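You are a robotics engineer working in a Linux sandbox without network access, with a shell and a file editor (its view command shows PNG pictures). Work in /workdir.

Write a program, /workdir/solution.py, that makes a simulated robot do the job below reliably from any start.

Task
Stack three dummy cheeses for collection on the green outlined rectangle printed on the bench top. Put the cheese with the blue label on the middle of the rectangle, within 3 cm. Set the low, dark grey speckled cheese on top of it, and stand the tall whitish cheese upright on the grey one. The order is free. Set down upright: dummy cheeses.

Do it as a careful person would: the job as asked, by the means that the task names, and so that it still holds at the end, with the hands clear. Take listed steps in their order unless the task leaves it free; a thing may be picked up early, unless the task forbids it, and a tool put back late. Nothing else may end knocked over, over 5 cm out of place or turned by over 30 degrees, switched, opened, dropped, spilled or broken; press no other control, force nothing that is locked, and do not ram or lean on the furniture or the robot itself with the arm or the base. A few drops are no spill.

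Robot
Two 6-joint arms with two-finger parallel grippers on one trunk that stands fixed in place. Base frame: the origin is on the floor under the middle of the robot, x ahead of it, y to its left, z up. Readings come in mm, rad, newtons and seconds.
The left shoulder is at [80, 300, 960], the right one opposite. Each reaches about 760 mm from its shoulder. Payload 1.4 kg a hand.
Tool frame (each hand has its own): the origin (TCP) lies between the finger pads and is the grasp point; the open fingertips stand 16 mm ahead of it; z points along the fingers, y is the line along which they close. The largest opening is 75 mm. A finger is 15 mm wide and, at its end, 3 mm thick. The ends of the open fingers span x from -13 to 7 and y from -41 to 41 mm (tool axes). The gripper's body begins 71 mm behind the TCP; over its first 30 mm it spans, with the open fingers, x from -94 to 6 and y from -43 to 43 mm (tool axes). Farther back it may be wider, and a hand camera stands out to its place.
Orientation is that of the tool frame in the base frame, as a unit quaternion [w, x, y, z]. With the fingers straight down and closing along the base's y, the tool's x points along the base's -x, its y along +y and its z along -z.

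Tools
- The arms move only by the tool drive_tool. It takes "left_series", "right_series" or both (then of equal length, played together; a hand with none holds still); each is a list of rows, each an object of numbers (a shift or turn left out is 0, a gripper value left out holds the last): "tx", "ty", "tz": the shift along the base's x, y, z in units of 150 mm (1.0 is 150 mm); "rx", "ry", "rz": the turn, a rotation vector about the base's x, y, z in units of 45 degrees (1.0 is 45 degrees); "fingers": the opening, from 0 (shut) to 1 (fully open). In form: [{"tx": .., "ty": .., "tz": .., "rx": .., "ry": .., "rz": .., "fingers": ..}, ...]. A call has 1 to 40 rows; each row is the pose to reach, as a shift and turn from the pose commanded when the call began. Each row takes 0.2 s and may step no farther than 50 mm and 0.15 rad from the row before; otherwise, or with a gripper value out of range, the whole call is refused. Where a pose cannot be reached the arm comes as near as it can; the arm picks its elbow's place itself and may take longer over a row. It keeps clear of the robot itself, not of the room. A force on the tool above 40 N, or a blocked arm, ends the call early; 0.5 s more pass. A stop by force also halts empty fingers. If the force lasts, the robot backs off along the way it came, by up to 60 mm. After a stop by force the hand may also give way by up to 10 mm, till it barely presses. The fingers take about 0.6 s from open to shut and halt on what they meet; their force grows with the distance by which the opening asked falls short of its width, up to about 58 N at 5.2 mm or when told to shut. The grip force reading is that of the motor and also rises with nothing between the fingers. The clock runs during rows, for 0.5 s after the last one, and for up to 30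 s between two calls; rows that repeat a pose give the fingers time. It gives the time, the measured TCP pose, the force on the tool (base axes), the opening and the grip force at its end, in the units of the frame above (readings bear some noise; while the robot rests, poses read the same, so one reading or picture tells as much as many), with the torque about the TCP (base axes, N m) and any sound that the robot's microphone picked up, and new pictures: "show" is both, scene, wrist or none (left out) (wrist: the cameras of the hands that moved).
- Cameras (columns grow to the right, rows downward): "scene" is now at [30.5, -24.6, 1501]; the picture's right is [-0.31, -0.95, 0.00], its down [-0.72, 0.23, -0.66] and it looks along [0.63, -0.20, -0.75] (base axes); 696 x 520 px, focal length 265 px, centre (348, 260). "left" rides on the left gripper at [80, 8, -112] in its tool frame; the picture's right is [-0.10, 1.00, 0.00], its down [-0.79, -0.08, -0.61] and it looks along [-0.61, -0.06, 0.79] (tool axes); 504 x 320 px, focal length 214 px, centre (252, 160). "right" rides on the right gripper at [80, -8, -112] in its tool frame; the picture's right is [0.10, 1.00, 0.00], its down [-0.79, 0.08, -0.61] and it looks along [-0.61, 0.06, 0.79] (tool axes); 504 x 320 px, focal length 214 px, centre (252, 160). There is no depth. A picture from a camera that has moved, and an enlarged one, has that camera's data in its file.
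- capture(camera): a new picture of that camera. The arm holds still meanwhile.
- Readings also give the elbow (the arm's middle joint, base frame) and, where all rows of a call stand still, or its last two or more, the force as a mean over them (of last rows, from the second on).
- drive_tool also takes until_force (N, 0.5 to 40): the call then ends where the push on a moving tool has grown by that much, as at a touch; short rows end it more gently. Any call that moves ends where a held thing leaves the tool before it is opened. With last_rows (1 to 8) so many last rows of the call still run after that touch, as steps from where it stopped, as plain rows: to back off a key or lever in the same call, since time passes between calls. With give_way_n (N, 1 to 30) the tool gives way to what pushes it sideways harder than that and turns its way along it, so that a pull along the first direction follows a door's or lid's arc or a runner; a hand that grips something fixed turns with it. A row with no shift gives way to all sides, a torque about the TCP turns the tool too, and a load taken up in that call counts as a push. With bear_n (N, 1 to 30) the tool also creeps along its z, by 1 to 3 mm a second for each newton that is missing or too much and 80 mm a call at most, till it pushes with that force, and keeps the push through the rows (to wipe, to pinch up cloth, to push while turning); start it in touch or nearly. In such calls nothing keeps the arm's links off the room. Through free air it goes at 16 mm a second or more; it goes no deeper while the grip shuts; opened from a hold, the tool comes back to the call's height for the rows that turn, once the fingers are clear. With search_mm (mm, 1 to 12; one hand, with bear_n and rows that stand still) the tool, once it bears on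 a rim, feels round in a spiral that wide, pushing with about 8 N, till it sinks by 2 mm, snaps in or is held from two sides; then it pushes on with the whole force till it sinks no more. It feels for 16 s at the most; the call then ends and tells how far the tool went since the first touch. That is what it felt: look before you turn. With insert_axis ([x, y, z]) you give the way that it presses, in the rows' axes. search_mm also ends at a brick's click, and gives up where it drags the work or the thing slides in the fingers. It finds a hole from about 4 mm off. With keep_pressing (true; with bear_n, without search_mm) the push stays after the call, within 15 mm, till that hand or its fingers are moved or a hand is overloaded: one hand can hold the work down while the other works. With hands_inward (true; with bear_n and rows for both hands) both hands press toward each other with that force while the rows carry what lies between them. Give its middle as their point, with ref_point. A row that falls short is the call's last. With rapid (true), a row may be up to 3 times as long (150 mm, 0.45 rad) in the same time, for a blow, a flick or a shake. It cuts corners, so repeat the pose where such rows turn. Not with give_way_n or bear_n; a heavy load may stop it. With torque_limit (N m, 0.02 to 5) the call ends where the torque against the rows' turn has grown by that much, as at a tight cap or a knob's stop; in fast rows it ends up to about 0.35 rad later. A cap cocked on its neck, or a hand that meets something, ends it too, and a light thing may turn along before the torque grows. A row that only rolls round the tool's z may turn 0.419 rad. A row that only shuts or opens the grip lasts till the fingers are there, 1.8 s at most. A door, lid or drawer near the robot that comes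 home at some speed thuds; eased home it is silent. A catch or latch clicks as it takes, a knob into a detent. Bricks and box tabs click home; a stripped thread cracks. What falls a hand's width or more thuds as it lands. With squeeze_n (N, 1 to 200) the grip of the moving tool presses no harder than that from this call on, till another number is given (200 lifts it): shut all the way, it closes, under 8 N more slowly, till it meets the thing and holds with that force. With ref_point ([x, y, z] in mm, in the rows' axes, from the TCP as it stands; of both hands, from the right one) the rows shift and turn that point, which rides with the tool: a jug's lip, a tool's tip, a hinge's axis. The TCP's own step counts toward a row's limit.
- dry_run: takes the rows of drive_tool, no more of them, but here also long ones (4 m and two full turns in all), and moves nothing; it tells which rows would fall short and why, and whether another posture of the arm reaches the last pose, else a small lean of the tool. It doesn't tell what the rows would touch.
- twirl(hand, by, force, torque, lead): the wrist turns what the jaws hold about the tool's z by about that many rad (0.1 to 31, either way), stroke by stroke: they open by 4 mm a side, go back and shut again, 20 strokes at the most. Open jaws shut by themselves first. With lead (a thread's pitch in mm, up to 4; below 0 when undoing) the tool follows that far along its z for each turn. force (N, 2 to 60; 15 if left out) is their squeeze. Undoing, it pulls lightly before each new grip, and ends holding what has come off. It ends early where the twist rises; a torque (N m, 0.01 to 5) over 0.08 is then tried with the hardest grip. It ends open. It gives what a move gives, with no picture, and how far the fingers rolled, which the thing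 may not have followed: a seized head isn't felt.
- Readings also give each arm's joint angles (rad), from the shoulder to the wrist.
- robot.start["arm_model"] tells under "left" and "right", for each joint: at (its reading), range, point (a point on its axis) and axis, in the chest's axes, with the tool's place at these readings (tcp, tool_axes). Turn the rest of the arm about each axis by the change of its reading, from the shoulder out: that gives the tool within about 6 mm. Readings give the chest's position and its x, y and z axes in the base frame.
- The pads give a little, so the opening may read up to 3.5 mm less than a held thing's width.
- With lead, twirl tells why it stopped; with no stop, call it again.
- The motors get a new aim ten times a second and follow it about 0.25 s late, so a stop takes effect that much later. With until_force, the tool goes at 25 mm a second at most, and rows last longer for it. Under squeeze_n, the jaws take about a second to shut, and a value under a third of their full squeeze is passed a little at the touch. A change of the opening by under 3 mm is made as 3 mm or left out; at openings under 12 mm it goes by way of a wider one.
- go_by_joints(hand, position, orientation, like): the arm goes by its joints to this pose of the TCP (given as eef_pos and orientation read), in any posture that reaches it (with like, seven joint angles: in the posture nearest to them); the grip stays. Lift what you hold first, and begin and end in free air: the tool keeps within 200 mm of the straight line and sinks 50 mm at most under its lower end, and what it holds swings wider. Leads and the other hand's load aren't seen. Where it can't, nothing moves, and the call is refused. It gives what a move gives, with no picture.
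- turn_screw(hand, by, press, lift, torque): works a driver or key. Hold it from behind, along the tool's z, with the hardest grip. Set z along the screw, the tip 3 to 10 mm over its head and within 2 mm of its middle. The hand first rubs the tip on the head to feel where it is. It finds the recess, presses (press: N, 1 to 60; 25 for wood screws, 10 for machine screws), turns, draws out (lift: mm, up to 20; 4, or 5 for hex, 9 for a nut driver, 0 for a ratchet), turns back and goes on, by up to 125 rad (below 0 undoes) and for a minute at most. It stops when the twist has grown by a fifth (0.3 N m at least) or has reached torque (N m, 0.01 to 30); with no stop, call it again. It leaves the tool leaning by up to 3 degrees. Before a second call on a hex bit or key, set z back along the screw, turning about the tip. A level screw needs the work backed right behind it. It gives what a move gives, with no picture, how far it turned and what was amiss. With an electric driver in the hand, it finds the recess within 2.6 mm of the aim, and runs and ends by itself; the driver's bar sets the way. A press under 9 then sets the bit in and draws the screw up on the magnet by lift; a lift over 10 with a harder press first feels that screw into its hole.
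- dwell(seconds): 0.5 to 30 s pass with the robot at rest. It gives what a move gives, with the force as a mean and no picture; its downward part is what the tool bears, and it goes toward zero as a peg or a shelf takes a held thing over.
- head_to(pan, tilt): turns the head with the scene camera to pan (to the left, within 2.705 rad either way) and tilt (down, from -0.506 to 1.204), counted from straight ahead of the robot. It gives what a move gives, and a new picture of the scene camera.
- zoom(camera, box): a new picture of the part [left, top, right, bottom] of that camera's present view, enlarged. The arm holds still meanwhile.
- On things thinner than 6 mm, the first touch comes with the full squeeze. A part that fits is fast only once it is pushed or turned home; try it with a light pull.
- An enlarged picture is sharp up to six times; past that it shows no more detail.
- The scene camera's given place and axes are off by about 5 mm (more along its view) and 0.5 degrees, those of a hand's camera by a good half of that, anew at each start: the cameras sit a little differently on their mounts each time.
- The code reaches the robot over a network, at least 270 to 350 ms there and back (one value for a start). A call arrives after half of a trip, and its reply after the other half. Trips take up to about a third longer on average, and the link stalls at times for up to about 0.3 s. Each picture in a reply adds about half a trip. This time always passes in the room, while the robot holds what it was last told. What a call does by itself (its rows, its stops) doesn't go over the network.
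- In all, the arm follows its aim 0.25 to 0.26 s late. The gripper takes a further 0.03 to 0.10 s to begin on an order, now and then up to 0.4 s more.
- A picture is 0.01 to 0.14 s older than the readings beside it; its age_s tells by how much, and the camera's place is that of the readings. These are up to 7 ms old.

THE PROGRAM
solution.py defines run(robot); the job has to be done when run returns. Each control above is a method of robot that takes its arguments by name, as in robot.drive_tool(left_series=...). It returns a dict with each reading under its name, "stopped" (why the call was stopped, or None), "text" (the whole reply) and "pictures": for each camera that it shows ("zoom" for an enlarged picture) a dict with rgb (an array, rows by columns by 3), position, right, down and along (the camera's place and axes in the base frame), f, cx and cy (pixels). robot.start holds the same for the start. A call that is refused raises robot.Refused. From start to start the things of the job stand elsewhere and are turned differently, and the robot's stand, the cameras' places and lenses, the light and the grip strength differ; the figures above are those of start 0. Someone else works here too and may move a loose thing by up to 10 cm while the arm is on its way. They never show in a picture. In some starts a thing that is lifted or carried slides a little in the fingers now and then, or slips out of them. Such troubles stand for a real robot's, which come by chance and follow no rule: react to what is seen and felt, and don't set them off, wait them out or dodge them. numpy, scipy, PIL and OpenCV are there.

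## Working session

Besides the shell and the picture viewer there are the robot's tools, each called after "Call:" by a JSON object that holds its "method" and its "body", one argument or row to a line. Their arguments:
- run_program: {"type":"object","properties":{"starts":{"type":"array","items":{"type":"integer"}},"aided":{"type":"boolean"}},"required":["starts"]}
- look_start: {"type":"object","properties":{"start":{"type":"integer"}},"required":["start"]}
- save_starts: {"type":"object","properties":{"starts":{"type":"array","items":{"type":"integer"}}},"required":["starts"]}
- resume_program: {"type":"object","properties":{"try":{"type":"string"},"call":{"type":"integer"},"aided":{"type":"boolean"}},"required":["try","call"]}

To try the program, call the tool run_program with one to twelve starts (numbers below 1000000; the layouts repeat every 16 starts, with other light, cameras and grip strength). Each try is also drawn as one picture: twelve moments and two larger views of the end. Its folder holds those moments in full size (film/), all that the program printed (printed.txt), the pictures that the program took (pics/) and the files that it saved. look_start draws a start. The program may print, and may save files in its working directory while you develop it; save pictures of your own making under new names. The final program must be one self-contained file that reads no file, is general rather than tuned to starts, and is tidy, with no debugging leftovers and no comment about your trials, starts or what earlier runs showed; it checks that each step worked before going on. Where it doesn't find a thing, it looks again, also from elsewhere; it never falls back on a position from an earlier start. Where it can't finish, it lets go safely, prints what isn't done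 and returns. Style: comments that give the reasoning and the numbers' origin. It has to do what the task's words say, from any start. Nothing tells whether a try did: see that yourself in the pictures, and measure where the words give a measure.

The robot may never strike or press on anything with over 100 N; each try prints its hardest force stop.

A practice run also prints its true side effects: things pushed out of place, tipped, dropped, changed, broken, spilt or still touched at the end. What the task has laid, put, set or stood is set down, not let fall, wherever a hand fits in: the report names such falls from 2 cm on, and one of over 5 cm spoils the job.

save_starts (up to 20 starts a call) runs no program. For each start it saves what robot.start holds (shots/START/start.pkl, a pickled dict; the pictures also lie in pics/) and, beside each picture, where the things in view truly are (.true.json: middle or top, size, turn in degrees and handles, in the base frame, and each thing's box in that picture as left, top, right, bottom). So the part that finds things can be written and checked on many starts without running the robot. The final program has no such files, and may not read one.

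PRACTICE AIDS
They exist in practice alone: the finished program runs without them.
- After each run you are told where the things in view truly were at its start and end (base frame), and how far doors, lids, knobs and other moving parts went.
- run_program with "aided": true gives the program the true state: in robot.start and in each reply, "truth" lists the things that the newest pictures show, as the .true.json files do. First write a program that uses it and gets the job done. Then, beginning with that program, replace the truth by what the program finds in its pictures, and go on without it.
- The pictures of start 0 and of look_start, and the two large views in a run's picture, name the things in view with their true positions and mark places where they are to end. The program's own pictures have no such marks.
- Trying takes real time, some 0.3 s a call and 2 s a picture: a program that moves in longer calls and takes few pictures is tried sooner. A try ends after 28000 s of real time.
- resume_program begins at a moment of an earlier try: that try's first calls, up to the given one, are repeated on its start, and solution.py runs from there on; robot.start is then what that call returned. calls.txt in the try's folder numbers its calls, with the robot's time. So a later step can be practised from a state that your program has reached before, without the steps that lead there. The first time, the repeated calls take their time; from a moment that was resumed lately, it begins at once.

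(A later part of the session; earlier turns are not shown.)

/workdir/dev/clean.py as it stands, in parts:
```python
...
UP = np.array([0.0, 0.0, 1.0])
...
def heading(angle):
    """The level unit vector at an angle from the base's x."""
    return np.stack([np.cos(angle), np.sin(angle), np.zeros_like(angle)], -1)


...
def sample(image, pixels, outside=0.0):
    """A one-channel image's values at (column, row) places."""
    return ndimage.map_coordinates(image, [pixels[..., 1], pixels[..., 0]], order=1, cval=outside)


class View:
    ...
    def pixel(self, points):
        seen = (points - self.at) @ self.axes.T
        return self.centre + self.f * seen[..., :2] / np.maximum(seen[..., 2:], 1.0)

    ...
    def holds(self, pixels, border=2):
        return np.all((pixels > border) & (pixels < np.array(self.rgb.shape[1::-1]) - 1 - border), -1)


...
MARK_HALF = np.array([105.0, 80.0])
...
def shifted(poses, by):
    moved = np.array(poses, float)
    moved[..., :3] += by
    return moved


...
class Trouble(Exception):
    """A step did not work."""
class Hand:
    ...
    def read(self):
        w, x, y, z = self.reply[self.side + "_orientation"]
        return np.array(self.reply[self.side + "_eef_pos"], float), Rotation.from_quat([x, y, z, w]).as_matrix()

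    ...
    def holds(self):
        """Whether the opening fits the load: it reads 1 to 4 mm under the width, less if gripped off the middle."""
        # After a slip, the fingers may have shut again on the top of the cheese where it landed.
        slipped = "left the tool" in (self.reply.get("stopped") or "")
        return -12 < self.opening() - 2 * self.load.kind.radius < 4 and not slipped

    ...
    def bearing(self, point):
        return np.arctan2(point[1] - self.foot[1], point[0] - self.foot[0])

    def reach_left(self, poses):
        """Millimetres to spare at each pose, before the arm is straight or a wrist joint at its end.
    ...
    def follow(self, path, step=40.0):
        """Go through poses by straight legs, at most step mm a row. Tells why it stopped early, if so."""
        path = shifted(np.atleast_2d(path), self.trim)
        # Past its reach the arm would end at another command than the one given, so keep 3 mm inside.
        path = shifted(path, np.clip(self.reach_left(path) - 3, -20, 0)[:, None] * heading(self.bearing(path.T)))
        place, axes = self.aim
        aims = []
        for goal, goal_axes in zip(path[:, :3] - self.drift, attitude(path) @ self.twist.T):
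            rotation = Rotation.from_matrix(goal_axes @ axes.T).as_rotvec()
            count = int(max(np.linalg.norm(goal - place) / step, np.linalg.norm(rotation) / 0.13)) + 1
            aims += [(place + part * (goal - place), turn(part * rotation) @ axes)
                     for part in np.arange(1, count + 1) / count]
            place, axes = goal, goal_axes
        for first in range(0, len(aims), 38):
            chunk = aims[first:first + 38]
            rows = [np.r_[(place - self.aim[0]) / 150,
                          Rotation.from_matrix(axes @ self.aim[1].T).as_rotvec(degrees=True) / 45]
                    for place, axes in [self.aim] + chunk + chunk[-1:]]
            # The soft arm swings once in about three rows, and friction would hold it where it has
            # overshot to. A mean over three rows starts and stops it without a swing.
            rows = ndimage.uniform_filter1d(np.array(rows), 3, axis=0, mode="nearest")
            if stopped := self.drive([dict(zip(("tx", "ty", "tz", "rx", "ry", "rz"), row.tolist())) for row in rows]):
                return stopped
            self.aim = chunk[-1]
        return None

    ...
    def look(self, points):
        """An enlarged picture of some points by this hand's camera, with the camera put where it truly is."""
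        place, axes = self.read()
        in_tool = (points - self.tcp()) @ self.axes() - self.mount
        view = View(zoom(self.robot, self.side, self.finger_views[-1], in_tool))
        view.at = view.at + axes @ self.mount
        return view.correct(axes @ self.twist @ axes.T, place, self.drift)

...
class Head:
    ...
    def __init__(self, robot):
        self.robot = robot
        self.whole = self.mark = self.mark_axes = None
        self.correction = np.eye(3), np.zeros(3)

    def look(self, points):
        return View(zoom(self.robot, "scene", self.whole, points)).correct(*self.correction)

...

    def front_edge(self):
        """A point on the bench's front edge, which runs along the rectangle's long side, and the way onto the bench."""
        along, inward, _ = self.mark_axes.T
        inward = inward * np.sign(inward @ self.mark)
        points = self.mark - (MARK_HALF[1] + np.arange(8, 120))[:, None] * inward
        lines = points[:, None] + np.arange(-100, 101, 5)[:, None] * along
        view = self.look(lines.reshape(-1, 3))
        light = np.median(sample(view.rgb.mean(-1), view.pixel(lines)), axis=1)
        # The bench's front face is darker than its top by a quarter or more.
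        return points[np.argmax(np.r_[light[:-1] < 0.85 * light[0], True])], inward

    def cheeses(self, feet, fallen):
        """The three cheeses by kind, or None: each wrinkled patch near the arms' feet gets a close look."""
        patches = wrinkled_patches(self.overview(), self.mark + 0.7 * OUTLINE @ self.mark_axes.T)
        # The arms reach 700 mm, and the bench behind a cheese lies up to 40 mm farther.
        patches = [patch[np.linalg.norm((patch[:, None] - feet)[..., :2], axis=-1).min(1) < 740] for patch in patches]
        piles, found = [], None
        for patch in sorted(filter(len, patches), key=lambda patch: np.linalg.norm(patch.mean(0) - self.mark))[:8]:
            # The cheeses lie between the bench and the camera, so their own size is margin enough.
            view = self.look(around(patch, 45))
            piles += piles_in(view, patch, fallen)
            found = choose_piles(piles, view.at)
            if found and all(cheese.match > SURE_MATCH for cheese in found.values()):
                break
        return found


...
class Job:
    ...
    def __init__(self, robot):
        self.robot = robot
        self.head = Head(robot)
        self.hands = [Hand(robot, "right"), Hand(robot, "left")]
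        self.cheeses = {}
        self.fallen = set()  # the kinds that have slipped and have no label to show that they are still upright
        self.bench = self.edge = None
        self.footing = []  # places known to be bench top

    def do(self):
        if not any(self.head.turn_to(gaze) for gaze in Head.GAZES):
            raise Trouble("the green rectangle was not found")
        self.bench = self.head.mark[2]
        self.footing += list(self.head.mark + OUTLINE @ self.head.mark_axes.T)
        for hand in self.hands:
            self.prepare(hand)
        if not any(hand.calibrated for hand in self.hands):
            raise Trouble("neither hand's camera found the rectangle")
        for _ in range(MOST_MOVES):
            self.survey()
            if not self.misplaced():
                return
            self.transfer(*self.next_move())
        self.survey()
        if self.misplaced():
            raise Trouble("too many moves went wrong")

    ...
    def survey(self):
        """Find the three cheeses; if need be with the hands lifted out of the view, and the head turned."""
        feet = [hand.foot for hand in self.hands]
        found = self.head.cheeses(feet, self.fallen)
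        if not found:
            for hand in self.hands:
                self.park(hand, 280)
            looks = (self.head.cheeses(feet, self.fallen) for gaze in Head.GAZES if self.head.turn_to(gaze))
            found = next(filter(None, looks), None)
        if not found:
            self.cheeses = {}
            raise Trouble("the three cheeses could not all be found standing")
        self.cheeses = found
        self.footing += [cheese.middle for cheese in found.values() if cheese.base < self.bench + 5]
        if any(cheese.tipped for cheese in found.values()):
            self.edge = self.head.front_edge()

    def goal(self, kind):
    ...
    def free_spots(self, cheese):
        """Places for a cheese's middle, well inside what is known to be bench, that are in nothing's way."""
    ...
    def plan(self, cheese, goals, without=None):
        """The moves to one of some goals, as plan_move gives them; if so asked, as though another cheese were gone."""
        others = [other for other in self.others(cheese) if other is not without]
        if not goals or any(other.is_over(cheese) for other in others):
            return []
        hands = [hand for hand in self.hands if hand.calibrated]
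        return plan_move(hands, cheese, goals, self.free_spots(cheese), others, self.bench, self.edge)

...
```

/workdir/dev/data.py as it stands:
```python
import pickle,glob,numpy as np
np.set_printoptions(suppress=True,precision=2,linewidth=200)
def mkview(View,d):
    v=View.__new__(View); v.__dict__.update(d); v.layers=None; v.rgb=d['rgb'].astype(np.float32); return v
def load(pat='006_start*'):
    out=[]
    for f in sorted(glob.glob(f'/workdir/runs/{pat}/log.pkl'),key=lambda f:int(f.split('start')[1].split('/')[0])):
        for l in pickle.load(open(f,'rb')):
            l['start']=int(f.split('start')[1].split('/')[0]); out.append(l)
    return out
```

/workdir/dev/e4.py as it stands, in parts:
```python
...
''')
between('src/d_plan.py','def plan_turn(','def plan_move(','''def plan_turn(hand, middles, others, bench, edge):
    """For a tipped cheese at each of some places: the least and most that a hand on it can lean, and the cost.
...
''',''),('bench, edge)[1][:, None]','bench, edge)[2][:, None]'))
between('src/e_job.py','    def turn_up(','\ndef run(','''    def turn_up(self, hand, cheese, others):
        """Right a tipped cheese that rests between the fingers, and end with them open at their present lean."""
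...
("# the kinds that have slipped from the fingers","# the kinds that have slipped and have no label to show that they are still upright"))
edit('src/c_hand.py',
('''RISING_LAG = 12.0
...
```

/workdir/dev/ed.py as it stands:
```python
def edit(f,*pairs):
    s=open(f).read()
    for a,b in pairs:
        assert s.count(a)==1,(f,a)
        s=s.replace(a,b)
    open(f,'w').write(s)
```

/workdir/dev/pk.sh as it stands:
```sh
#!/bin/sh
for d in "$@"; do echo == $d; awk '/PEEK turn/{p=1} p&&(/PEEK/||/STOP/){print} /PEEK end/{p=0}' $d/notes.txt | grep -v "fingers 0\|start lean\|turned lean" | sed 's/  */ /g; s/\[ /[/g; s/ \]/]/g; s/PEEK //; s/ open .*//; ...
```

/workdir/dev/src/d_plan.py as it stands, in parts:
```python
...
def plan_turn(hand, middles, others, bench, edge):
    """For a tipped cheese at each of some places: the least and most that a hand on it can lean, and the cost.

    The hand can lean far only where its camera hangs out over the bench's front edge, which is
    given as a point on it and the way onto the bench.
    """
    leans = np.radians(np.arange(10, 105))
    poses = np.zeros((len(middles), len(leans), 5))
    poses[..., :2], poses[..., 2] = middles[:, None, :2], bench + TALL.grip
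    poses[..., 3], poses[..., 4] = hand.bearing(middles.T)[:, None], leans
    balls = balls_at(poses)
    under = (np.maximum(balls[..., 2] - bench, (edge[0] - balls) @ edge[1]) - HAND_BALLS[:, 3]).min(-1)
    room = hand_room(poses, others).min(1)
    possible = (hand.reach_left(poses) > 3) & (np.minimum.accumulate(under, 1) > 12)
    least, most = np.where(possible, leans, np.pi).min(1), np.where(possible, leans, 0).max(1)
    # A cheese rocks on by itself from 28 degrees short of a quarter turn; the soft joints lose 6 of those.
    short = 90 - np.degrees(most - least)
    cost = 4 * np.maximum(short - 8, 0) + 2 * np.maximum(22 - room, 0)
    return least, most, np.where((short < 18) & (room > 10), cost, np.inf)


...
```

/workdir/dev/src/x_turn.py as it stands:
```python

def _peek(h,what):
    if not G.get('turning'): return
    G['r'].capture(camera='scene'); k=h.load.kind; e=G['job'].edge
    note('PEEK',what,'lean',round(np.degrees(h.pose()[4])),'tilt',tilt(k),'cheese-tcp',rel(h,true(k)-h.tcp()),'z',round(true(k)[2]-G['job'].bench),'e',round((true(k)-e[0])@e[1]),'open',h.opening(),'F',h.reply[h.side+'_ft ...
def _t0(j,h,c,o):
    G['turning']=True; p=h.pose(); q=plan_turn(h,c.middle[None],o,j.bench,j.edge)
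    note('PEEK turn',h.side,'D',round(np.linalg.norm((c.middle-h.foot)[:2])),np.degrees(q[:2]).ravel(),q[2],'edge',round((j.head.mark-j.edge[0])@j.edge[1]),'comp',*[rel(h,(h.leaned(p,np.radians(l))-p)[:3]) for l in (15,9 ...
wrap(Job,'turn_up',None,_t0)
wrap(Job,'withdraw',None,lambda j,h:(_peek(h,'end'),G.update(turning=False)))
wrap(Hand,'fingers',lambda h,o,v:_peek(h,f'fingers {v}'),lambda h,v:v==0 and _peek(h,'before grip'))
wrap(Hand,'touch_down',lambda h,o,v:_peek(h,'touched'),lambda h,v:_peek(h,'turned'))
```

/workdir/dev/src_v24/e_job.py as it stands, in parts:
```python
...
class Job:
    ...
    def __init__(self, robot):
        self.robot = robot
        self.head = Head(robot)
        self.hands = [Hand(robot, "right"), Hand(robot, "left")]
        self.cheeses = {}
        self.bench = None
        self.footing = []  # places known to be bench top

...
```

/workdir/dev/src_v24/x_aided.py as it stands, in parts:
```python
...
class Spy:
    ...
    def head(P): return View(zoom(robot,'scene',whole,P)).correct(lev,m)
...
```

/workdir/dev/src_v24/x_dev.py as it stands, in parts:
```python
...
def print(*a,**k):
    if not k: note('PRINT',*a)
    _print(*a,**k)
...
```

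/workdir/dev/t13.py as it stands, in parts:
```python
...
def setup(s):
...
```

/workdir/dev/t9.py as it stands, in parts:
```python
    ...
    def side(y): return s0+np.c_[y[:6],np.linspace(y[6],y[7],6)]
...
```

```bash
cd /workdir/runs; ../dev/pk.sh 027_start212 027_start213 027_start222; awk '/PEEK turn/{p=1} p{print} /PEEK end/{p=0}' 027_start212/notes.txt | sed 's/  */ /g; s/\[ /[/g; s/ \]/]/g' | cut -c1-150 | head -70
```

```text
== 027_start212
95 turn left D 485 [15. 97.] [0.] edge 116 comp [0.8 -0. -2.1] [-4.3 0. 2.7]
98 fingers 1.0 lean 39 tilt 180 [-3.5 -3.4 -6.6] z 17 e 52
104 before grip lean 15 tilt 180 [-3.6 -2.1 -1.6] z 17 e 52
122 STOP None ['left hand out of reach, approached as far as the arm can: row 3 (row 3: joint 4 at its end (1 is at the shoulder); short by 4.0 mm and
124 touched lean 96 tilt 99 [6.2 -2.8 -11.4] z 30 e 45
126 fingers 1.0 lean 96 tilt 96 [4.7 -7. -12.3] z 30 e 41
133 before grip lean 14 tilt 96 [-1.6 0.2 -2.8] z 30 e 41
148 STOP None ['left hand out of reach, approached as far as the arm can: row 3 (row 3: joint 4 at its end (1 is at the shoulder); short by 6.0 mm and
149 STOP None ['left hand out of reach, approached as far as the arm can: row 3 (row 3: joint 4 at its end (1 is at the shoulder); short by 8.0 mm and
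150 STOP None ['left hand out of reach, approached as far as the arm can: row 3 (row 3: joint 4 at its end (1 is at the shoulder); short by 8.0 mm and
151 STOP None ['left hand out of reach, approached as far as the arm can: row 3 (row 3: joint 4 at its end (1 is at the shoulder); short by 8.0 mm and
153 touched lean 93 tilt 18 [11.9 -1.4 -10.3] z 31 e -24
155 fingers 1.0 lean 93 tilt 0 [-157.6 -79.8 -956.2] z -913 e -211
157 end lean 38 tilt 0 [-161.2 -80.1 -963.9] z -913 e -211
== 027_start213
95 turn left D 490 [16. 98.] [0.] edge 117 comp [0.8 -0. -2.1] [-3.3 -0. 2.]
98 fingers 1.0 lean 43 tilt 180 [-3.7 -2.5 -9.9] z 17 e 53
105 before grip lean 16 tilt 180 [-0.9 -1.3 -4.7] z 17 e 53
122 STOP None ['left hand out of reach, approached as far as the arm can: row 1 (row 1: joint 4 at its end (1 is at the shoulder); short by 5.0 mm and
123 STOP None ['left hand out of reach, approached as far as the arm can: row 3 (row 3: joint 4 at its end (1 is at the shoulder); short by 6.0 mm and
124 STOP None ['left hand out of reach, approached as far as the arm can: row 3 (row 3: joint 4 at its end (1 is at the shoulder); short by 8.0 mm and
125 STOP None ['left hand out of reach, approached as far as the arm can: row 3 (row 3: joint 4 at its end (1 is at the shoulder); short by 8.0 mm and
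126 STOP None ['left hand out of reach, approached as far as the arm can: row 3 (row 3: joint 4 at its end (1 is at the shoulder); short by 8.0 mm and
127 STOP stopped in row 3 (left hand): the held thing left the tool; the commanded pose is now the measured one ['heard: thud', 'stopped in row 3 (lef
128 touched lean 96 tilt 84 [-48.7 -103.9 -947.] z -898 e -104
130 fingers 1.0 lean 96 tilt 96 [-67.3 -269.4 -949.] z -900 e -189
136 fingers 1.0 lean 17 tilt 96 [-150.8 -272.2 -935.5] z -901 e -194
138 end lean 43 tilt 96 [-150.3 -272.5 -933.2] z -901 e -194
== 027_start222
93 turn left D 526 [24. 99.] [28.] edge 117 comp [0.1 -0. -0.3] [-0.7 0. 0.6]
96 fingers 1.0 lean 34 tilt 180 [-4.7 3.2 -5.8] z 17 e 56
102 before grip lean 25 tilt 180 [-2. 3.5 -9.7] z 17 e 56
125 touched lean 99 tilt 105 [4.8 2.1 -3.4] z 30 e 61
127 fingers 1.0 lean 99 tilt 96 [-1.5 2. -3.5] z 30 e 55
136 before grip lean 25 tilt 96 [-1.2 1.5 -13.9] z 30 e 55
157 touched lean 100 tilt 20 [5. 2.4 -6.4] z 26 e 60
159 fingers 1.0 lean 99 tilt 0 [3.6 2.5 -12.2] z 17 e 58
161 end lean 35 tilt 0 [5.9 3.6 -21.8] z 17 e 58
95 PEEK turn left D 485 [15. 97.] [0.] edge 116 comp [0.8 -0. -2.1] [-4.3 0. 2.7]
96 PEEK start lean 39 tilt 178 cheese-tcp [-3.6 -3.4 -5.5] z 18 e 52 open 59.5 F [1.9, -1.0, -0.4]
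97 fingers 74.9
98 PEEK fingers 1.0 lean 39 tilt 180 cheese-tcp [-3.5 -3.4 -6.6] z 17 e 52 open 74.9 F [0.4, -0.8, -1.8]
99 to [497.9 91.6 957.5] off [1.8 1.6 9.8] trim [2.4 1.6 7.7] z 967.3 F [-1.0, -0.7, -0.6] 74.9
100 to [498.1 91.4 957.9] off [0.9 0.9 4.1] trim [1. 0.3 -0.1] z 962.0 F [-5.7, 2.3, -1.6] 74.9
101 to [498.4 91.1 958.2] off [0.5 1. 1.2] trim [0.3 -0.4 -3.4] z 959.4 F [-13.0, 6.0, -4.6] 74.9
102 sight grey q0.49 vs guess [-4.7 -1.4 -1.3] vs true [-1.5 1.2 -1.3] vs tcp [-6. -2.4 -9.3] tilt 180
103 to [494.1 91.5 956.3] off [3.6 0.9 -3.3] trim [-0.1 -1.3 -4.4] z 953.0 F [6.3, -2.2, 3.4] 74.9
104 PEEK before grip lean 15 tilt 180 cheese-tcp [-3.6 -2.1 -1.6] z 17 e 52 open 74.9 F [6.3, -2.2, 3.4]
105 fingers 59.0
106 PEEK fingers 0.0 lean 16 tilt 180 cheese-tcp [-3.6 -0.4 -1.4] z 17 e 52 open 59.0 F [7.2, -2.2, 3.2]
107 to [493.5 91.8 976.6] off [-1.9 1.3 3.5] trim [0. 0. 12.] z 980.1 F [4.2, -1.9, -1.4] 59.0
108 to [489.1 93.9 979.5] off [-0.6 -0.2 8.2] trim [0. 0. 12.] z 987.7 F [-0.6, -1.2, 4.2] 59.0
109 PEEK turned lean 96 tilt 100 cheese-tcp [6.1 -3.2 -12.3] z 41 e 51 open 59.0 F [-0.6, -1.2, 4.2]
109 touch_down 934.4
110 to [489.1 93.9 977.] off [-0.4 -0.6 7.2] trim [0. 0. 12.] z 984.2 F [-0.5, -0.5, 1.7] 59.0
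111 to [489.1 93.9 974.5] off [-0.4 0.4 8.1] trim [0. 0. 12.] z 982.6 F [-0.1, -1.0, 2.2] 59.0
112 to [489.1 93.9 972.] off [-0.2 0.2 8.3] trim [0. 0. 12.] z 980.3 F [-0.2, -1.5, 1.5] 59.0
113 to [489.1 93.9 969.5] off [-1.1 0.2 8.5] trim [0. 0. 12.] z 978.0 F [0.2, -0.7, 1.4] 59.0
114 to [489.1 93.9 967.] off [-0.5 -0.4 8.6] trim [0. 0. 12.] z 975.6 F [-1.3, 0.0, 1.9] 59.0
115 to [489.1 93.9 964.5] off [-0.3 -1.3 10.6] trim [0. 0. 12.] z 975.1 F [-2.3, 1.0, 3.5] 59.0
116 to [489.1 93.9 962.] off [0.1 -0.2 13.1] trim [0. 0. 12.] z 975.1 F [-0.6, -0.2, 2.3] 59.0
117 to [489.1 93.9 959.5] off [0.3 0. 15.5] trim [0. 0. 12.] z 975.0 F [-1.1, 0.6, 2.8] 59.0
118 to [489.1 93.9 957.] off [0.4 0.1 17.9] trim [0. 0. 12.] z 974.9 F [-0.6, 1.3, 2.5] 59.0
119 to [489.1 93.9 954.5] off [0.6 0.6 20.2] trim [0. 0. 12.] z 974.7 F [-0.6, 0.4, 3.2] 59.0
120 to [489.1 93.9 952.] off [0.3 0.4 22.5] trim [0. 0. 12.] z 974.5 F [0.7, 0.3, 3.3] 59.0
121 to [487.5 94.7 949.5] off [-0.9 0. 24.8] trim [0. 0. 12.] z 974.3 F [0.4, -1.0, 3.1] 59.0
122 STOP None ['left hand out of reach, approached as far as the arm can: row 3 (row 3: joint 4 at its end (1 is at the shoulder); short by 4.0 mm and
122 to [483.7 96.5 947.] off [-0.8 0.3 27.6] trim [0. 0. 12.] z 974.6 F [3.3, -1.8, -1.3] 59.0
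123 to [477.1 99.7 963.] off [5.4 0.4 12.8] trim [0. 0. 12.] z 975.8 F [1.6, -1.1, -3.9] 59.0
123 touched 41.4
124 PEEK touched lean 96 tilt 99 cheese-tcp [6.2 -2.8 -11.4] z 30 e 45 open 59.0 F [1.6, -1.1, -3.9]
125 fingers 74.9
126 PEEK fingers 1.0 lean 96 tilt 96 cheese-tcp [4.7 -7. -12.3] z 30 e 41 open 74.9 F [2.5, -1.4, -3.3]
127 to [482.8 97. 964.1] off [1.8 0. 8.2] trim [0. 0. 12.] z 972.2 F [-0.9, -0.2, -4.8] 74.9
128 to [488.4 94.3 965.1] off [1. 0.1 9.5] trim [-1.4 -0. 5.5] z 974.6 F [-7.8, 3.4, -2.4] 74.9
129 to [494.1 91.5 966.2] off [1.7 1.1 0.9] trim [-2.2 -0.1 -2.1] z 967.1 F [1.6, -0.1, 0.1] 74.9
130 sight grey q0.54 vs guess [-10. -5.9 -1.2] vs true [-1.3 0.8 -0.2] vs tcp [-12.5 -7. -2.9] tilt 96
131 to [483.9 89.7 963.5] off [-0.3 -1.3 -6.1] trim [-3.6 -1. -2.9] z 957.4 F [-7.5, 4.3, -4.1] 74.9
132 to [483.9 89.7 963.5] off [0.5 -0.8 3.7] trim [-3.3 0. 2.] z 967.2 F [-7.1, 3.6, -2.7] 74.9
133 PEEK before grip lean 14 tilt 96 cheese-tcp [-1.6 0.2 -2.8] z 30 e 41 open 74.9 F [-7.1, 3.6, -2.7]
134 fingers 58.2
135 PEEK fingers 0.0 lean 15 tilt 96 cheese-tcp [-1.3 -1.6 -7.] z 29 e 41 open 58.2 F [-1.4, 0.2, 0.0]
136 to [483.4 89.9 969.8] off [2.2 0.5 6.7] trim [0. 0. 12.] z 976.5 F [-3.6, 1.0, -2.4] 58.0
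137 to [478.9 92. 972.7] off [4.3 -0.1 12.1] trim [0. 0. 12.] z 984.8 F [-0.6, -0.5, 3.9] 58.0
138 PEEK turned lean 95 tilt 16 cheese-tcp [13. -2.2 -10.4] z 40 e 52 open 58.0 F [-0.6, -0.5, 3.9]
138 touch_down 934.4
139 to [478.9 92. 970.2] off [3.9 -0.2 9.9] trim [0. 0. 12.] z 980.1 F [1.2, -1.1, 1.5] 58.0
140 to [478.9 92. 967.7] off [3.2 0.5 10.8] trim [0. 0. 12.] z 978.5 F [-0.8, 0.3, -1.1] 58.0
141 to [478.9 92. 965.2] off [3.4 -0.7 10.8] trim [0. 0. 12.] z 976.0 F [0.3, -0.1, 2.3] 58.0
142 to [478.9 92. 962.7] off [3.9 -0.1 10.7] trim [0. 0. 12.] z 973.4 F [0.2, -0.7, 1.6] 58.0
143 to [478.9 92. 960.2] off [4.1 0.1 10.] trim [0. 0. 12.] z 970.2 F [0.0, -0.8, 2.7] 58.0
144 to [478.9 92. 957.7] off [2.6 0.2 11.4] trim [0. 0. 12.] z 969.1 F [0.6, -0.4, 2.0] 58.0
145 to [478.5 92.2 955.2] off [1. 0.2 12.8] trim [0. 0. 12.] z 968.0 F [1.2, 0.0, 2.2] 58.0
146 to [476.4 93.3 952.7] off [0.3 0.5 15.1] trim [0. 0. 12.] z 967.8 F [1.3, -0.8, 3.0] 58.0
147 to [471.9 95.5 950.2] off [-2.3 0.8 17.5] trim [0. 0. 12.] z 967.7 F [1.9, -1.6, -1.6] 58.0
148 STOP None ['left hand out of reach, approached as far as the arm can: row 3 (row 3: joint 4 at its end (1 is at the shoulder); short by 6.0 mm and
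148 to [464.2 99.3 947.7] off [-1.1 0.4 20.] trim [0. 0. 12.] z 967.7 F [2.7, -1.5, -2.6] 58.0
149 STOP None ['left hand out of reach, approached as far as the arm can: row 3 (row 3: joint 4 at its end (1 is at the shoulder); short by 8.0 mm and
149 to [452.2 105.3 945.2] off [-0.2 0.1 23.] trim [0. 0. 12.] z 968.2 F [2.5, -1.9, -2.4] 58.0
150 STOP None ['left hand out of reach, approached as far as the arm can: row 3 (row 3: joint 4 at its end (1 is at the shoulder); short by 8.0 mm and
150 to [434.3 114.2 942.7] off [6.3 -0.3 25.4] trim [0. 0. 12.] z 968.1 F [2.4, -0.2, -1.6] 58.0
151 STOP None ['left hand out of reach, approached as far as the arm can: row 3 (row 3: joint 4 at its end (1 is at the shoulder); short by 8.0 mm and
151 to [416.4 123.1 940.2] off [14.3 -0.6 28.2] trim [0. 0. 12.] z 968.4 F [1.8, -1.7, -1.8] 58.0
152 to [398.5 132. 956.2] off [10.3 -0.4 19.5] trim [0. 0. 12.] z 975.7 F [2.5, -2.7, -5.6] 58.0
152 touched 41.3
153 PEEK touched lean 93 tilt 18 cheese-tcp [11.9 -1.4 -10.3] z 31 e -24 open 58.0 F [2.5, -2.7, -5.6]
154 fingers 74.9
155 PEEK fingers 1.0 lean 93 tilt 0 cheese-tcp [-157.6 -79.8 -956.2] z -913 e -211 open 74.9 F [2.1, -1.9, -2.8]
```

```bash
cd /workdir/dev; export OMP_NUM_THREADS=1 OPENBLAS_NUM_THREADS=1; cat > t45.py <<'E'
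src=open('t13.py').read().split("def play")[0]; exec(src)
j=setup(0); h=j.hands[1]
leans=np.radians(np.arange(0,120))
for D in range(400,600,20):
    out=[]
    for z in (12,20,35,50):
        p=np.zeros((len(leans),5)); p[:,:3]=h.foot+[D,0,930+z]; p[:,4]=leans
        ok=np.degrees(leans[h.reach_left(p)>3]); out.append((z,round(ok.min()),round(ok.max())))
    print(D,out)
E
python3 t45.py; cd ../runs; for d in 026* 027*; do echo $d; grep -h "PEEK touched\|PEEK turned" $d/notes.txt | sed 's/  */ /g; s/ open.*//' ; grep -A1 -h " touched [0-9-]" $d/notes.txt | grep -B1 PEEK | grep -v PEEK | tr '\n' ' '; echo; done
```

```text
400 [(12, 0, 91), (20, 0, 92), (35, 1, 95), (50, 3, 97)]
420 [(12, 0, 92), (20, 1, 93), (35, 4, 95), (50, 6, 97)]
440 [(12, 3, 93), (20, 4, 94), (35, 7, 96), (50, 9, 98)]
460 [(12, 7, 94), (20, 8, 95), (35, 10, 97), (50, 12, 99)]
480 [(12, 11, 95), (20, 12, 96), (35, 13, 98), (50, 15, 100)]
500 [(12, 15, 96), (20, 16, 97), (35, 18, 99), (50, 20, 101)]
520 [(12, 20, 98), (20, 21, 99), (35, 22, 100), (50, 24, 102)]
540 [(12, 24, 99), (20, 25, 100), (35, 27, 102), (50, 28, 104)]
560 [(12, 28, 101), (20, 29, 102), (35, 31, 104), (50, 32, 105)]
580 [(12, 33, 103), (20, 33, 104), (35, 35, 105), (50, 37, 107)]
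026_start201
106 PEEK turned lean 96 tilt 104 cheese-tcp [-6.8 1.5 -0.1] z 46 e 54
111 PEEK touched lean 95 tilt 105 cheese-tcp [-6.7 1.6 0.4] z 38 e 54
125 PEEK turned lean 96 tilt 21 cheese-tcp [ 1.1 2.5 -0.8] z 42 e 57
135 PEEK touched lean 96 tilt 20 cheese-tcp [1. 1.8 0.3] z 26 e 57
92    touched 1.5 -- 110    touched 3.3 -- 134    touched 7.3 
026_start208
110 PEEK turned lean 94 tilt 106 cheese-tcp [ 0.8 0.4 -7.3] z 42 e 53
119 PEEK touched lean 95 tilt 104 cheese-tcp [ 0.9 0.9 -7. ] z 30 e 53
134 PEEK turned lean 94 tilt 20 cheese-tcp [ 8.1 2.5 -6.7] z 41 e 56
150 PEEK touched lean 95 tilt 18 cheese-tcp [ 8.3 2.8 -6.9] z 25 e 57
96    touched 2.8 -- 118    touched 5.3 -- 149    touched 15.4 
026_start209
117 PEEK turned lean 95 tilt 109 cheese-tcp [ 8.4 2.1 -12.6] z 38 e 55
130 PEEK touched lean 97 tilt 107 cheese-tcp [ 9.3 1. -12.7] z 30 e 57
146 PEEK turned lean 95 tilt 23 cheese-tcp [ 16.5 3.9 -14.5] z 35 e 62
159 PEEK touched lean 96 tilt 21 cheese-tcp [ 16.5 2.8 -14.1] z 26 e 63
102    touched 5.2 -- 129    touched 12.5 -- 158    touched 24.9 
026_start212
112 PEEK turned lean 94 tilt 109 cheese-tcp [ 5. -2.4 -12.5] z 36 e 40
124 PEEK touched lean 96 tilt 107 cheese-tcp [ 5.2 -2. -12.9] z 30 e 41
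95    touched 3.0 -- 123    touched 13.3 
027_start212
109 PEEK turned lean 96 tilt 100 cheese-tcp [ 6.1 -3.2 -12.3] z 41 e 51
124 PEEK touched lean 96 tilt 99 cheese-tcp [ 6.2 -2.8 -11.4] z 30 e 45
138 PEEK turned lean 95 tilt 16 cheese-tcp [ 13. -2.2 -10.4] z 40 e 52
153 PEEK touched lean 93 tilt 18 cheese-tcp [ 11.9 -1.4 -10.3] z 31 e -24
95    touched 2.8 -- 123    touched 41.4 -- 152    touched 41.3 
027_start213
110 PEEK turned lean 97 tilt 100 cheese-tcp [ 7.8 -0.4 -5. ] z 49 e 57
128 PEEK touched lean 96 tilt 84 cheese-tcp [ -48.7 -103.9 -947. ] z -898 e -104
95    touched 4.4 -- 127    touched 49.0 
027_start215
128 PEEK turned lean 93 tilt 105 cheese-tcp [ 7.6 1.1 -10.2] z 47 e 80
144 PEEK touched lean 95 tilt 103 cheese-tcp [ 8.4 1.6 -9.9] z 30 e 82
160 PEEK turned lean 93 tilt 21 cheese-tcp [ 9.3 1. -11.2] z 39 e 78
174 PEEK touched lean 94 tilt 20 cheese-tcp [ 9. 0.7 -10.9] z 26 e 78
114    touched 3.3 -- 143    touched 39.9 -- 173    touched 36.9 
027_start222
107 PEEK turned lean 98 tilt 107 cheese-tcp [ 5.3 2.5 -4.1] z 50 e 61
125 PEEK touched lean 99 tilt 105 cheese-tcp [ 4.8 2.1 -3.4] z 30 e 61
141 PEEK turned lean 98 tilt 23 cheese-tcp [ 5.2 1.4 -7.9] z 39 e 60
157 PEEK touched lean 100 tilt 20 cheese-tcp [ 5. 2.4 -6.4] z 26 e 60
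93    touched 1.0 -- 124    touched 33.4 -- 156    touched 32.4 
027_start223
116 PEEK turned lean 93 tilt 106 cheese-tcp [ 1.9 0.7 -6.8] z 47 e 79
133 PEEK touched lean 95 tilt 104 cheese-tcp [ 2.7 0.9 -6.6] z 30 e 81
148 PEEK turned lean 93 tilt 23 cheese-tcp [-1.7 1.6 -5.2] z 43 e 72
165 PEEK touched lean 95 tilt 20 cheese-tcp [-0.9 0.1 -5. ] z 26 e 75
99    touched 2.3 -- 132    touched 36.6 -- 164    touched 31.0 
027_start238
124 PEEK turned lean 98 tilt 107 cheese-tcp [ 3.8 1.6 -4.1] z 49 e 60
142 PEEK touched lean 100 tilt 105 cheese-tcp [ 4.1 3.2 -3.1] z 30 e 60
158 PEEK turned lean 98 tilt 30 cheese-tcp [10. 3. -6.1] z 40 e 64
172 PEEK touched lean 99 tilt 28 cheese-tcp [10. 2.5 -5.4] z 28 e 64
110    touched 2.6 -- 141    touched 33.1 -- 171    touched 33.4 
```

```bash
cd /workdir/dev; export OMP_NUM_THREADS=1 OPENBLAS_NUM_THREADS=1; cat > t46.py <<'E'
exec(open('clean.py').read())
from data import *
np.set_printoptions(linewidth=220)
n=0
for f in sorted(glob.glob('/workdir/runs/02[5-7]*/log.pkl')+glob.glob('/workdir/runs/01[6-9]*/log.pkl')):
    L=[l for l in pickle.load(open(f,'rb')) if l['tag']=='head' and l['mark'][1] is not None]
    if not L: continue
    A,m=L[0]['mark']; along,inw,_=A.T; inw=inw*np.sign(inw@m)
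    points=m-(80+np.arange(8,120))[:,None]*inw; lines=points[:,None]+np.arange(-100,101,5)[:,None]*along
    vs=[v for v in (mkview(View,l['view']) for l in L) if v.holds(v.pixel(lines[:70])).all()]
    if not vs: continue
    v=max(vs,key=lambda v:v.f)
    light=np.median(sample(v.rgb.mean(-1),v.pixel(lines)),axis=1)
    r=100*light/light[0]
    print(f.split('/')[-2],round(v.f),round(light[0]),'top min',round(r[:24].min()),'max',round(r[:24].max()),np.rint(r[24:70:3]).astype(int))
E
python3 t46.py | head -70
```

```text
017_start48 707 199 top min 99 max 100 [99 88 55 49 49 49 49 50 16 13 13 13 12 13 13 13]
017_start49 708 182 top min 100 max 100 [100 101  85  76  77  77  77  76  76  80  27  28  29  30  30  30]
017_start50 660 192 top min 99 max 101 [102 106 100  97  97  96  97  97  99  40  41  41  40  41  41  40]
017_start51 693 158 top min 99 max 100 [99 90 70 65 64 64 64 64 67 19 23 23 22 23 23 22]
017_start52 768 177 top min 99 max 101 [100  90  69  64  63  63  64  64  65  16  22  22  22  22  22  22]
017_start53 654 204 top min 99 max 100 [99 91 70 64 64 64 64 64 66 22 23 23 23 23 23 23]
017_start54 707 149 top min 99 max 101 [101 100  86  82  82  82  82  82  85  23  31  32  32  32  32  32]
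018_start48 707 198 top min 99 max 101 [99 88 55 49 49 49 49 50 16 13 13 13 13 13 13 13]
018_start49 708 182 top min 100 max 100 [100 100  84  76  76  76  76  76  76  80  25  28  29  30  30  30]
018_start50 660 192 top min 99 max 100 [101 106  99  96  96  96  97  97  99  42  41  40  40  40  41  40]
018_start52 768 177 top min 99 max 100 [99 90 69 64 63 63 64 63 65 16 22 22 22 22 22 22]
018_start53 654 202 top min 99 max 100 [99 91 70 64 64 64 64 64 66 22 23 23 23 23 23 23]
018_start54 707 148 top min 99 max 100 [101 100  85  82  81  82  82  82  85  23  31  31  32  32  32  31]
019_start49 708 182 top min 100 max 100 [100 100  84  76  76  76  76  76  76  80  25  29  29  30  30  30]
019_start52 768 176 top min 99 max 101 [99 90 69 64 63 63 64 63 65 16 22 22 22 22 22 22]
019_start53 654 203 top min 99 max 100 [99 91 70 64 64 64 64 64 66 22 23 23 23 23 23 23]
025_start200 637 199 top min 100 max 101 [100  94  77  71  70  71  71  70  72  29  26  26  26  25  25  26]
025_start201 654 170 top min 99 max 100 [99 93 71 66 66 65 65 65 65 23 24 24 25 24 24 24]
025_start202 860 186 top min 98 max 100 [98 90 70 64 64 63 63 63 64 21 22 22 22 22 22 22]
025_start203 713 197 top min 99 max 101 [98 87 63 56 56 56 55 55 56 21 18 18 18 18 18 18]
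025_start204 842 173 top min 99 max 100 [99 98 81 79 79 79 79 79 80 26 31 32 33 32 32 33]
025_start205 727 199 top min 99 max 100 [99 93 72 68 68 68 68 68 72 21 24 24 24 24 24 25]
025_start206 634 176 top min 98 max 100 [102  85  52  53  53  54  13  13  14  14  14  20  16  16  16  17]
025_start207 1623 194 top min 99 max 100 [99 93 73 61 60 60 60 60 60 60 20 21 21 21 21 21]
025_start208 804 180 top min 99 max 100 [99 93 65 62 61 62 62 62 19 20 20 20 19 19 19 20]
025_start209 827 203 top min 100 max 102 [98 87 66 55 54 54 54 54 54 56 15 17 17 17 17 17]
026_start201 1647 170 top min 99 max 100 [99 93 72 66 66 66 66 66 66 24 24 24 24 24 25 25]
026_start208 2031 179 top min 100 max 100 [100  94  64  63  62  62  62  62  20  20  20  20  20  20  20  20]
026_start209 2082 203 top min 99 max 100 [97 87 67 55 55 54 54 54 54 54 17 17 17 17 17 17]
026_start212 1841 217 top min 99 max 100 [98 88 59 51 51 51 51 51 50 13 13 13 13 13 13 13]
027_start212 1841 220 top min 98 max 100 [98 88 59 50 50 50 50 50 49 13 13 13 13 13 13 13]
027_start213 1647 174 top min 99 max 100 [98 91 72 64 64 64 64 64 63 22 22 23 22 22 22 22]
027_start215 1873 177 top min 99 max 100 [101 104  96  91  91  91  91  91  91  91  36  37  37  37  37  37]
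027_start223 2024 189 top min 99 max 101 [ 99 102  93  86  86  87  86  87  87  87  35  36  36  36  36  37]
027_start238 1577 200 top min 99 max 101 [103  98  76  75  75  75  59  21  20  21  21  22  22  24  23  24]
```

```bash
cd /workdir/dev; export OMP_NUM_THREADS=1 OPENBLAS_NUM_THREADS=1; cat > t46.py <<'E'
exec(open('clean.py').read())
from data import *
out=[]
for f in sorted(glob.glob('/workdir/runs/0*/log.pkl')):
    try: L=[l for l in pickle.load(open(f,'rb')) if l['tag']=='head' and l['mark'][1] is not None]
    except Exception: continue
    if not L: continue
    A,m=L[0]['mark']; along,inw,_=A.T; inw=inw*np.sign(inw@m)
    points=m-(80+np.arange(8,120))[:,None]*inw; lines=points[:,None]+np.arange(-100,101,5)[:,None]*along-40*UP
    vs=[v for v in (mkview(View,l['view']) for l in L) if v.holds(v.pixel(lines)).all()]
    if not vs: continue
    v=max(vs,key=lambda v:v.f)
    light=np.log(np.median(sample(v.rgb.mean(-1),v.pixel(lines)),axis=1)+5)
    d=light[2:]-light[:-2]; i=np.argmin(d); e=np.where(np.abs(np.arange(len(d))-i)>3,d,0).min()
    out.append(f"{f.split('start')[-1][:-8]}:{89+i}({d[i]:.1f},{e:.1f})")
print(*out)
E
python3 t46.py
```

```text
16:111(-1.0,-0.5) 23:110(-0.9,-0.3) 1:110(-1.0,-0.5) 15:110(-1.1,-0.3) 19:110(-0.9,-0.5) 2:110(-0.9,-0.3) 25:110(-0.8,-0.3) 27:111(-0.8,-0.3) 29:110(-0.8,-0.3) 4:111(-0.8,-0.4) 5:111(-0.8,-0.4) 6:111(-0.8,-0.5) 8:110(-0.9,-0.6) 16:111(-1.0,-0.5) 17:110(-0.9,-0.6) 18:111(-0.7,-0.3) 20:110(-0.7,-0.3) 21:111(-0.8,-0.3) 22:111(-0.9,-0.3) 24:110(-1.0,-0.5) 26:111(-0.7,-0.3) 28:111(-0.8,-0.4) 39:110(-0.9,-0.2) 4:110(-0.8,-0.4) 17:110(-0.9,-0.6) 31:110(-0.9,-0.6) 34:111(-0.9,-0.2) 35:110(-1.0,-0.4) 36:110(-0.8,-0.3) 37:110(-0.8,-0.3) 38:111(-0.8,-0.2) 41:111(-0.9,-0.3) 43:110(-1.0,-0.4) 48:111(-1.0,-0.4) 49:110(-0.9,-0.4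) 50:111(-0.7,-0.6) 51:111(-0.9,-0.2) 52:110(-1.3,-0.3) 53:111(-0.8,-0.2) 54:110(-0.9,-0.5) 48:111(-1.1,-0.4) 49:110(-0.9,-0.3) 50:111(-0.7,-0.5) 52:110(-1.1,-0.5) 53:111(-0.8,-0.2) 54:111(-0.9,-0.4) 49:110(-0.9,-0.3) 52:110(-1.1,-0.5) 53:111(-0.8,-0.2) 55:110(-0.8,-0.4) 65:110(-1.2,-0.8) 66:111(-0.7,-0.4) 69:110(-0.9,-0.5) 76:111(-0.7,-0.3) 200:111(-0.8,-0.2) 201:111(-0.8,-0.2) 202:110(-0.9,-0.2) 203:111(-0.9,-0.3) 204:110(-1.1,-0.2) 205:111(-0.9,-0.5) 206:112(-1.2,-0.3) 207:110(-1.2,-0.3) 209:110(-1.1,-0.2) 201:110(-1.0,-0.4) 208:111(-1.1,-0.5) 209:110(-1.0,-0.7) 212:110(-1.3,-0.4) 212:110(-1.3,-0.4) 213:110(-1.1,-0.3) 215:110(-0.9,-0.7) 223:109(-0.9,-0.7)
```

```bash
cd /workdir/dev; export OMP_NUM_THREADS=1 OPENBLAS_NUM_THREADS=1; sed -i 's/-40\*UP/-30*UP/; s/    d=light\[2:\].*/    d=light[3:]-light[:-3]; i=np.argmax(np.r_[d<np.log(0.53),True]); e=d[:max(i-4,1)].min(); i+=1/' t46.py; python3 t46.py
```

```text
16:117(-0.9,-0.1) 23:117(-1.0,-0.3) 1:117(-1.1,-0.1) 15:117(-1.1,-0.2) 19:117(-1.0,-0.3) 2:117(-1.0,-0.3) 25:117(-0.9,-0.2) 27:117(-1.0,-0.2) 29:117(-1.1,-0.3) 4:117(-0.9,-0.1) 5:117(-1.0,-0.3) 6:117(-1.0,-0.2) 8:117(-1.0,-0.1) 16:117(-0.9,-0.1) 17:117(-1.2,-0.3) 18:117(-0.9,-0.2) 20:117(-1.0,-0.2) 21:117(-1.0,-0.1) 22:117(-1.0,-0.4) 24:117(-1.0,-0.2) 26:117(-1.0,-0.2) 28:117(-1.0,-0.2) 39:117(-1.0,-0.3) 4:117(-0.9,-0.1) 17:117(-1.2,-0.3) 31:117(-1.0,-0.2) 34:117(-1.1,-0.3) 35:117(-1.0,-0.3) 36:117(-1.1,-0.2) 37:117(-1.0,-0.2) 38:117(-1.1,-0.3) 41:117(-1.1,-0.3) 43:117(-1.0,-0.2) 48:117(-1.2,-0.5) 49:117(-1.1,-0.2) 50:117(-0.9,-0.1) 51:117(-1.1,-0.3) 52:117(-1.0,-0.4) 53:117(-1.1,-0.3) 54:117(-1.1,-0.2) 48:117(-1.2,-0.5) 49:117(-1.1,-0.2) 50:117(-0.9,-0.1) 52:117(-1.1,-0.3) 53:117(-1.1,-0.3) 54:117(-1.1,-0.2) 49:117(-1.1,-0.2) 52:117(-1.1,-0.3) 53:117(-1.1,-0.3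) 55:117(-1.0,-0.2) 65:117(-1.0,-0.2) 66:117(-1.0,-0.3) 69:117(-1.0,-0.1) 76:117(-0.9,-0.2) 200:117(-1.0,-0.2) 201:117(-1.0,-0.3) 202:117(-1.1,-0.3) 203:117(-1.1,-0.3) 204:117(-0.9,-0.2) 205:117(-1.1,-0.3) 206:116(-1.4,-0.5) 207:117(-1.2,-0.4) 209:117(-1.2,-0.4) 201:117(-0.9,-0.3) 208:116(-1.0,-0.3) 209:117(-1.1,-0.4) 212:117(-1.2,-0.4) 212:117(-1.2,-0.4) 213:117(-1.0,-0.3) 215:117(-0.9,-0.1) 223:117(-0.9,-0.1)
```

```bash
cd /workdir/dev; export OMP_NUM_THREADS=1 OPENBLAS_NUM_THREADS=1; cat > e5.py <<'E'
from ed import edit
edit('src/c_hand.py',
("""        # Past its reach the arm would end at another command than the one given, so keep 3 mm inside.
        path = shifted(path, np.clip(self.reach_left(path) - 3, -20, 0)[:, None] * heading(self.bearing(path.T)))
""","""        # Past its reach the arm would end at another command than the one given, so draw in to 3 mm inside.
        reach = self.reach_left(path)[:, None]
        drawn_in = shifted(path, np.clip(reach - 3, -20, 0) * heading(self.bearing(path.T)))
        # For a wrist at its end, that may be the wrong way.
        path = np.where(self.reach_left(drawn_in)[:, None] > reach, drawn_in, path)
"""))
edit('src/d_plan.py',
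("""    possible = (hand.reach_left(poses) > 3) & (np.minimum.accumulate(under, 1) > 12)
""","""    # Feeling for the bench aims up to 20 mm lower.
    reach = np.minimum(hand.reach_left(poses), hand.reach_left(shifted(poses, -20 * UP)))
    possible = (reach > 3) & (np.minimum.accumulate(under, 1) > 12)
"""))
edit('src/e_job.py',
("self.whole = self.mark = self.mark_axes = None\n","self.whole = self.mark = self.mark_axes = None\n        self.edge = None  # a point on the bench's front edge, and the way onto the bench\n"),
('''    def front_edge(self):
        """A point on the bench's front edge, which runs along the rectangle's long side, and the way onto the bench."""
''','''    def find_edge(self):
        """Find the bench's front edge, which runs along the rectangle's long side."""
'''),
("""        points = self.mark - (MARK_HALF[1] + np.arange(8, 120))[:, None] * inward
        lines = points[:, None] + np.arange(-100, 101, 5)[:, None] * along
""","""        points = self.mark - (MARK_HALF[1] + np.arange(8, 220))[:, None] * inward
        # The slab is 30 mm thick. Its front may be as bright as its top, but under it 60 % of the light is gone.
        lines = points[:, None] + np.arange(-100, 101, 5)[:, None] * along - 30 * UP
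"""),
("""        # The bench's front face is darker than its top by a quarter or more.
        return points[np.argmax(np.r_[light[:-1] < 0.85 * light[0], True])], inward
""","""        self.edge = points[2 + np.argmax(np.r_[light[3:] < 0.52 * light[:-3], True])], inward
"""),
("""each wrinkled patch near the arms' feet gets a close look.""","""each wrinkled patch on the bench, within reach, gets a close look."""),
("""        # The arms reach 700 mm, and""","""        patches = [patch[(patch - self.edge[0]) @ self.edge[1] > 0] for patch in patches]
        # The arms reach 700 mm from their feet, and"""),
("        self.bench = self.edge = None\n","        self.bench = None\n"),
("""            raise Trouble("neither hand's camera found the rectangle")
""","""            raise Trouble("neither hand's camera found the rectangle")
        self.head.find_edge()
"""),
("""        if any(cheese.tipped for cheese in found.values()):
            self.edge = self.head.front_edge()
""",""),
("could not all be found standing","could not all be found on the bench"),
("self.free_spots(cheese), others, self.bench, self.edge)","self.free_spots(cheese), others, self.bench, self.head.edge)"),
("others, self.bench, self.edge)","others, self.bench, self.head.edge)"))
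E
python3 e5.py; sed -i "s/G\['job'\].edge/G['job'].head.edge/; s/j\.edge/j.head.edge/g" src/x_turn.py t42.py; ./mk.sh dev "x_drop.py x_turn.py"; awk 'length>120' clean.py; python3 t42.py grey [0] 'range(16)'
```

```text
1491 /workdir/solution.py
0 [ 515. -115.] ['gr l44 s0 TURN l13-95 c0 e57 y80', 'gr l46 s0', 'tr l52 s0'] 1.2
1 [ 615. -115.] ['gr l44 s0 TURN l18-95 c20 e57 y-80', 'gr l46 s0', 'tl l48 s0', 'tr l52 s0'] 1.5
2 [ 565. -165.] ['gr l36 s0 TURN l10-95 c0 e57 y-80', 'gr l46 s0', 'tr l54 s0'] 1.4
3 [ 565. -165.] ['gr l36 s0 TURN l14-99 c0 e57 y-80', 'gr l46 s0', 'tr l58 s0'] 1.4
4 [565. -65.] ['gl l44 s0 TURN l12-94 c0 e57 y180', 'gr l48 s0', 'tl l58 s0'] 1.5
5 [565. -65.] ['gl l46 s0 TURN l17-98 c4 e57 y160', 'gr l46 s0', 'tl l58 s0'] 1.1
6 [ 565. -165.] ['gr l34 s0 TURN l11-91 c8 e57 y80', 'gr l46 s0', 'tr l48 s0'] 1.2
7 [ 615. -115.] ['gr l40 s0 TURN l20-97 c20 e57 y-80', 'gr l48 s0', 'tl l48 s0', 'tr l52 s0'] 1.4
8 [565. -65.] ['gl l34 s0 TURN l13-94 c4 e57 y160', 'gr l48 s0', 'tl l56 s0'] 1.5
9 [ 565. -165.] ['gr l34 s0 TURN l15-96 c4 e57 y80', 'gr l46 s0', 'tr l52 s0'] 1.1
10 [565. -65.] ['gl l46 s0 TURN l14-95 c4 e57 y160', 'gr l46 s0', 'tl l58 s0'] 1.1
11 [ 565. -115.] ['gr l34 s0 TURN l10-92 c0 e57 y-80', 'gr l46 s0', 'tr l56 s0'] 1.6
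12 [ 565. -165.] ['gr l36 s0 TURN l14-94 c8 e57 y80', 'gr l46 s0', 'tr l52 s0'] 1.7
13 [ 565. -165.] ['gr l38 s0 TURN l14-99 c0 e57 y-80', 'gr l46 s0', 'tr l58 s0'] 1.2
14 [ 424. -163.] ['gl l34 s0 TURN l25-99 c32 e57 y100', 'gr l46 s0', 'tl l54 s0'] 1.2
15 [ 615. -115.] ['gr l44 s0 TURN l21-99 c16 e57 y-80', 'gr l48 s0', 'tl l48 s0', 'tr l54 s0'] 1.1
```

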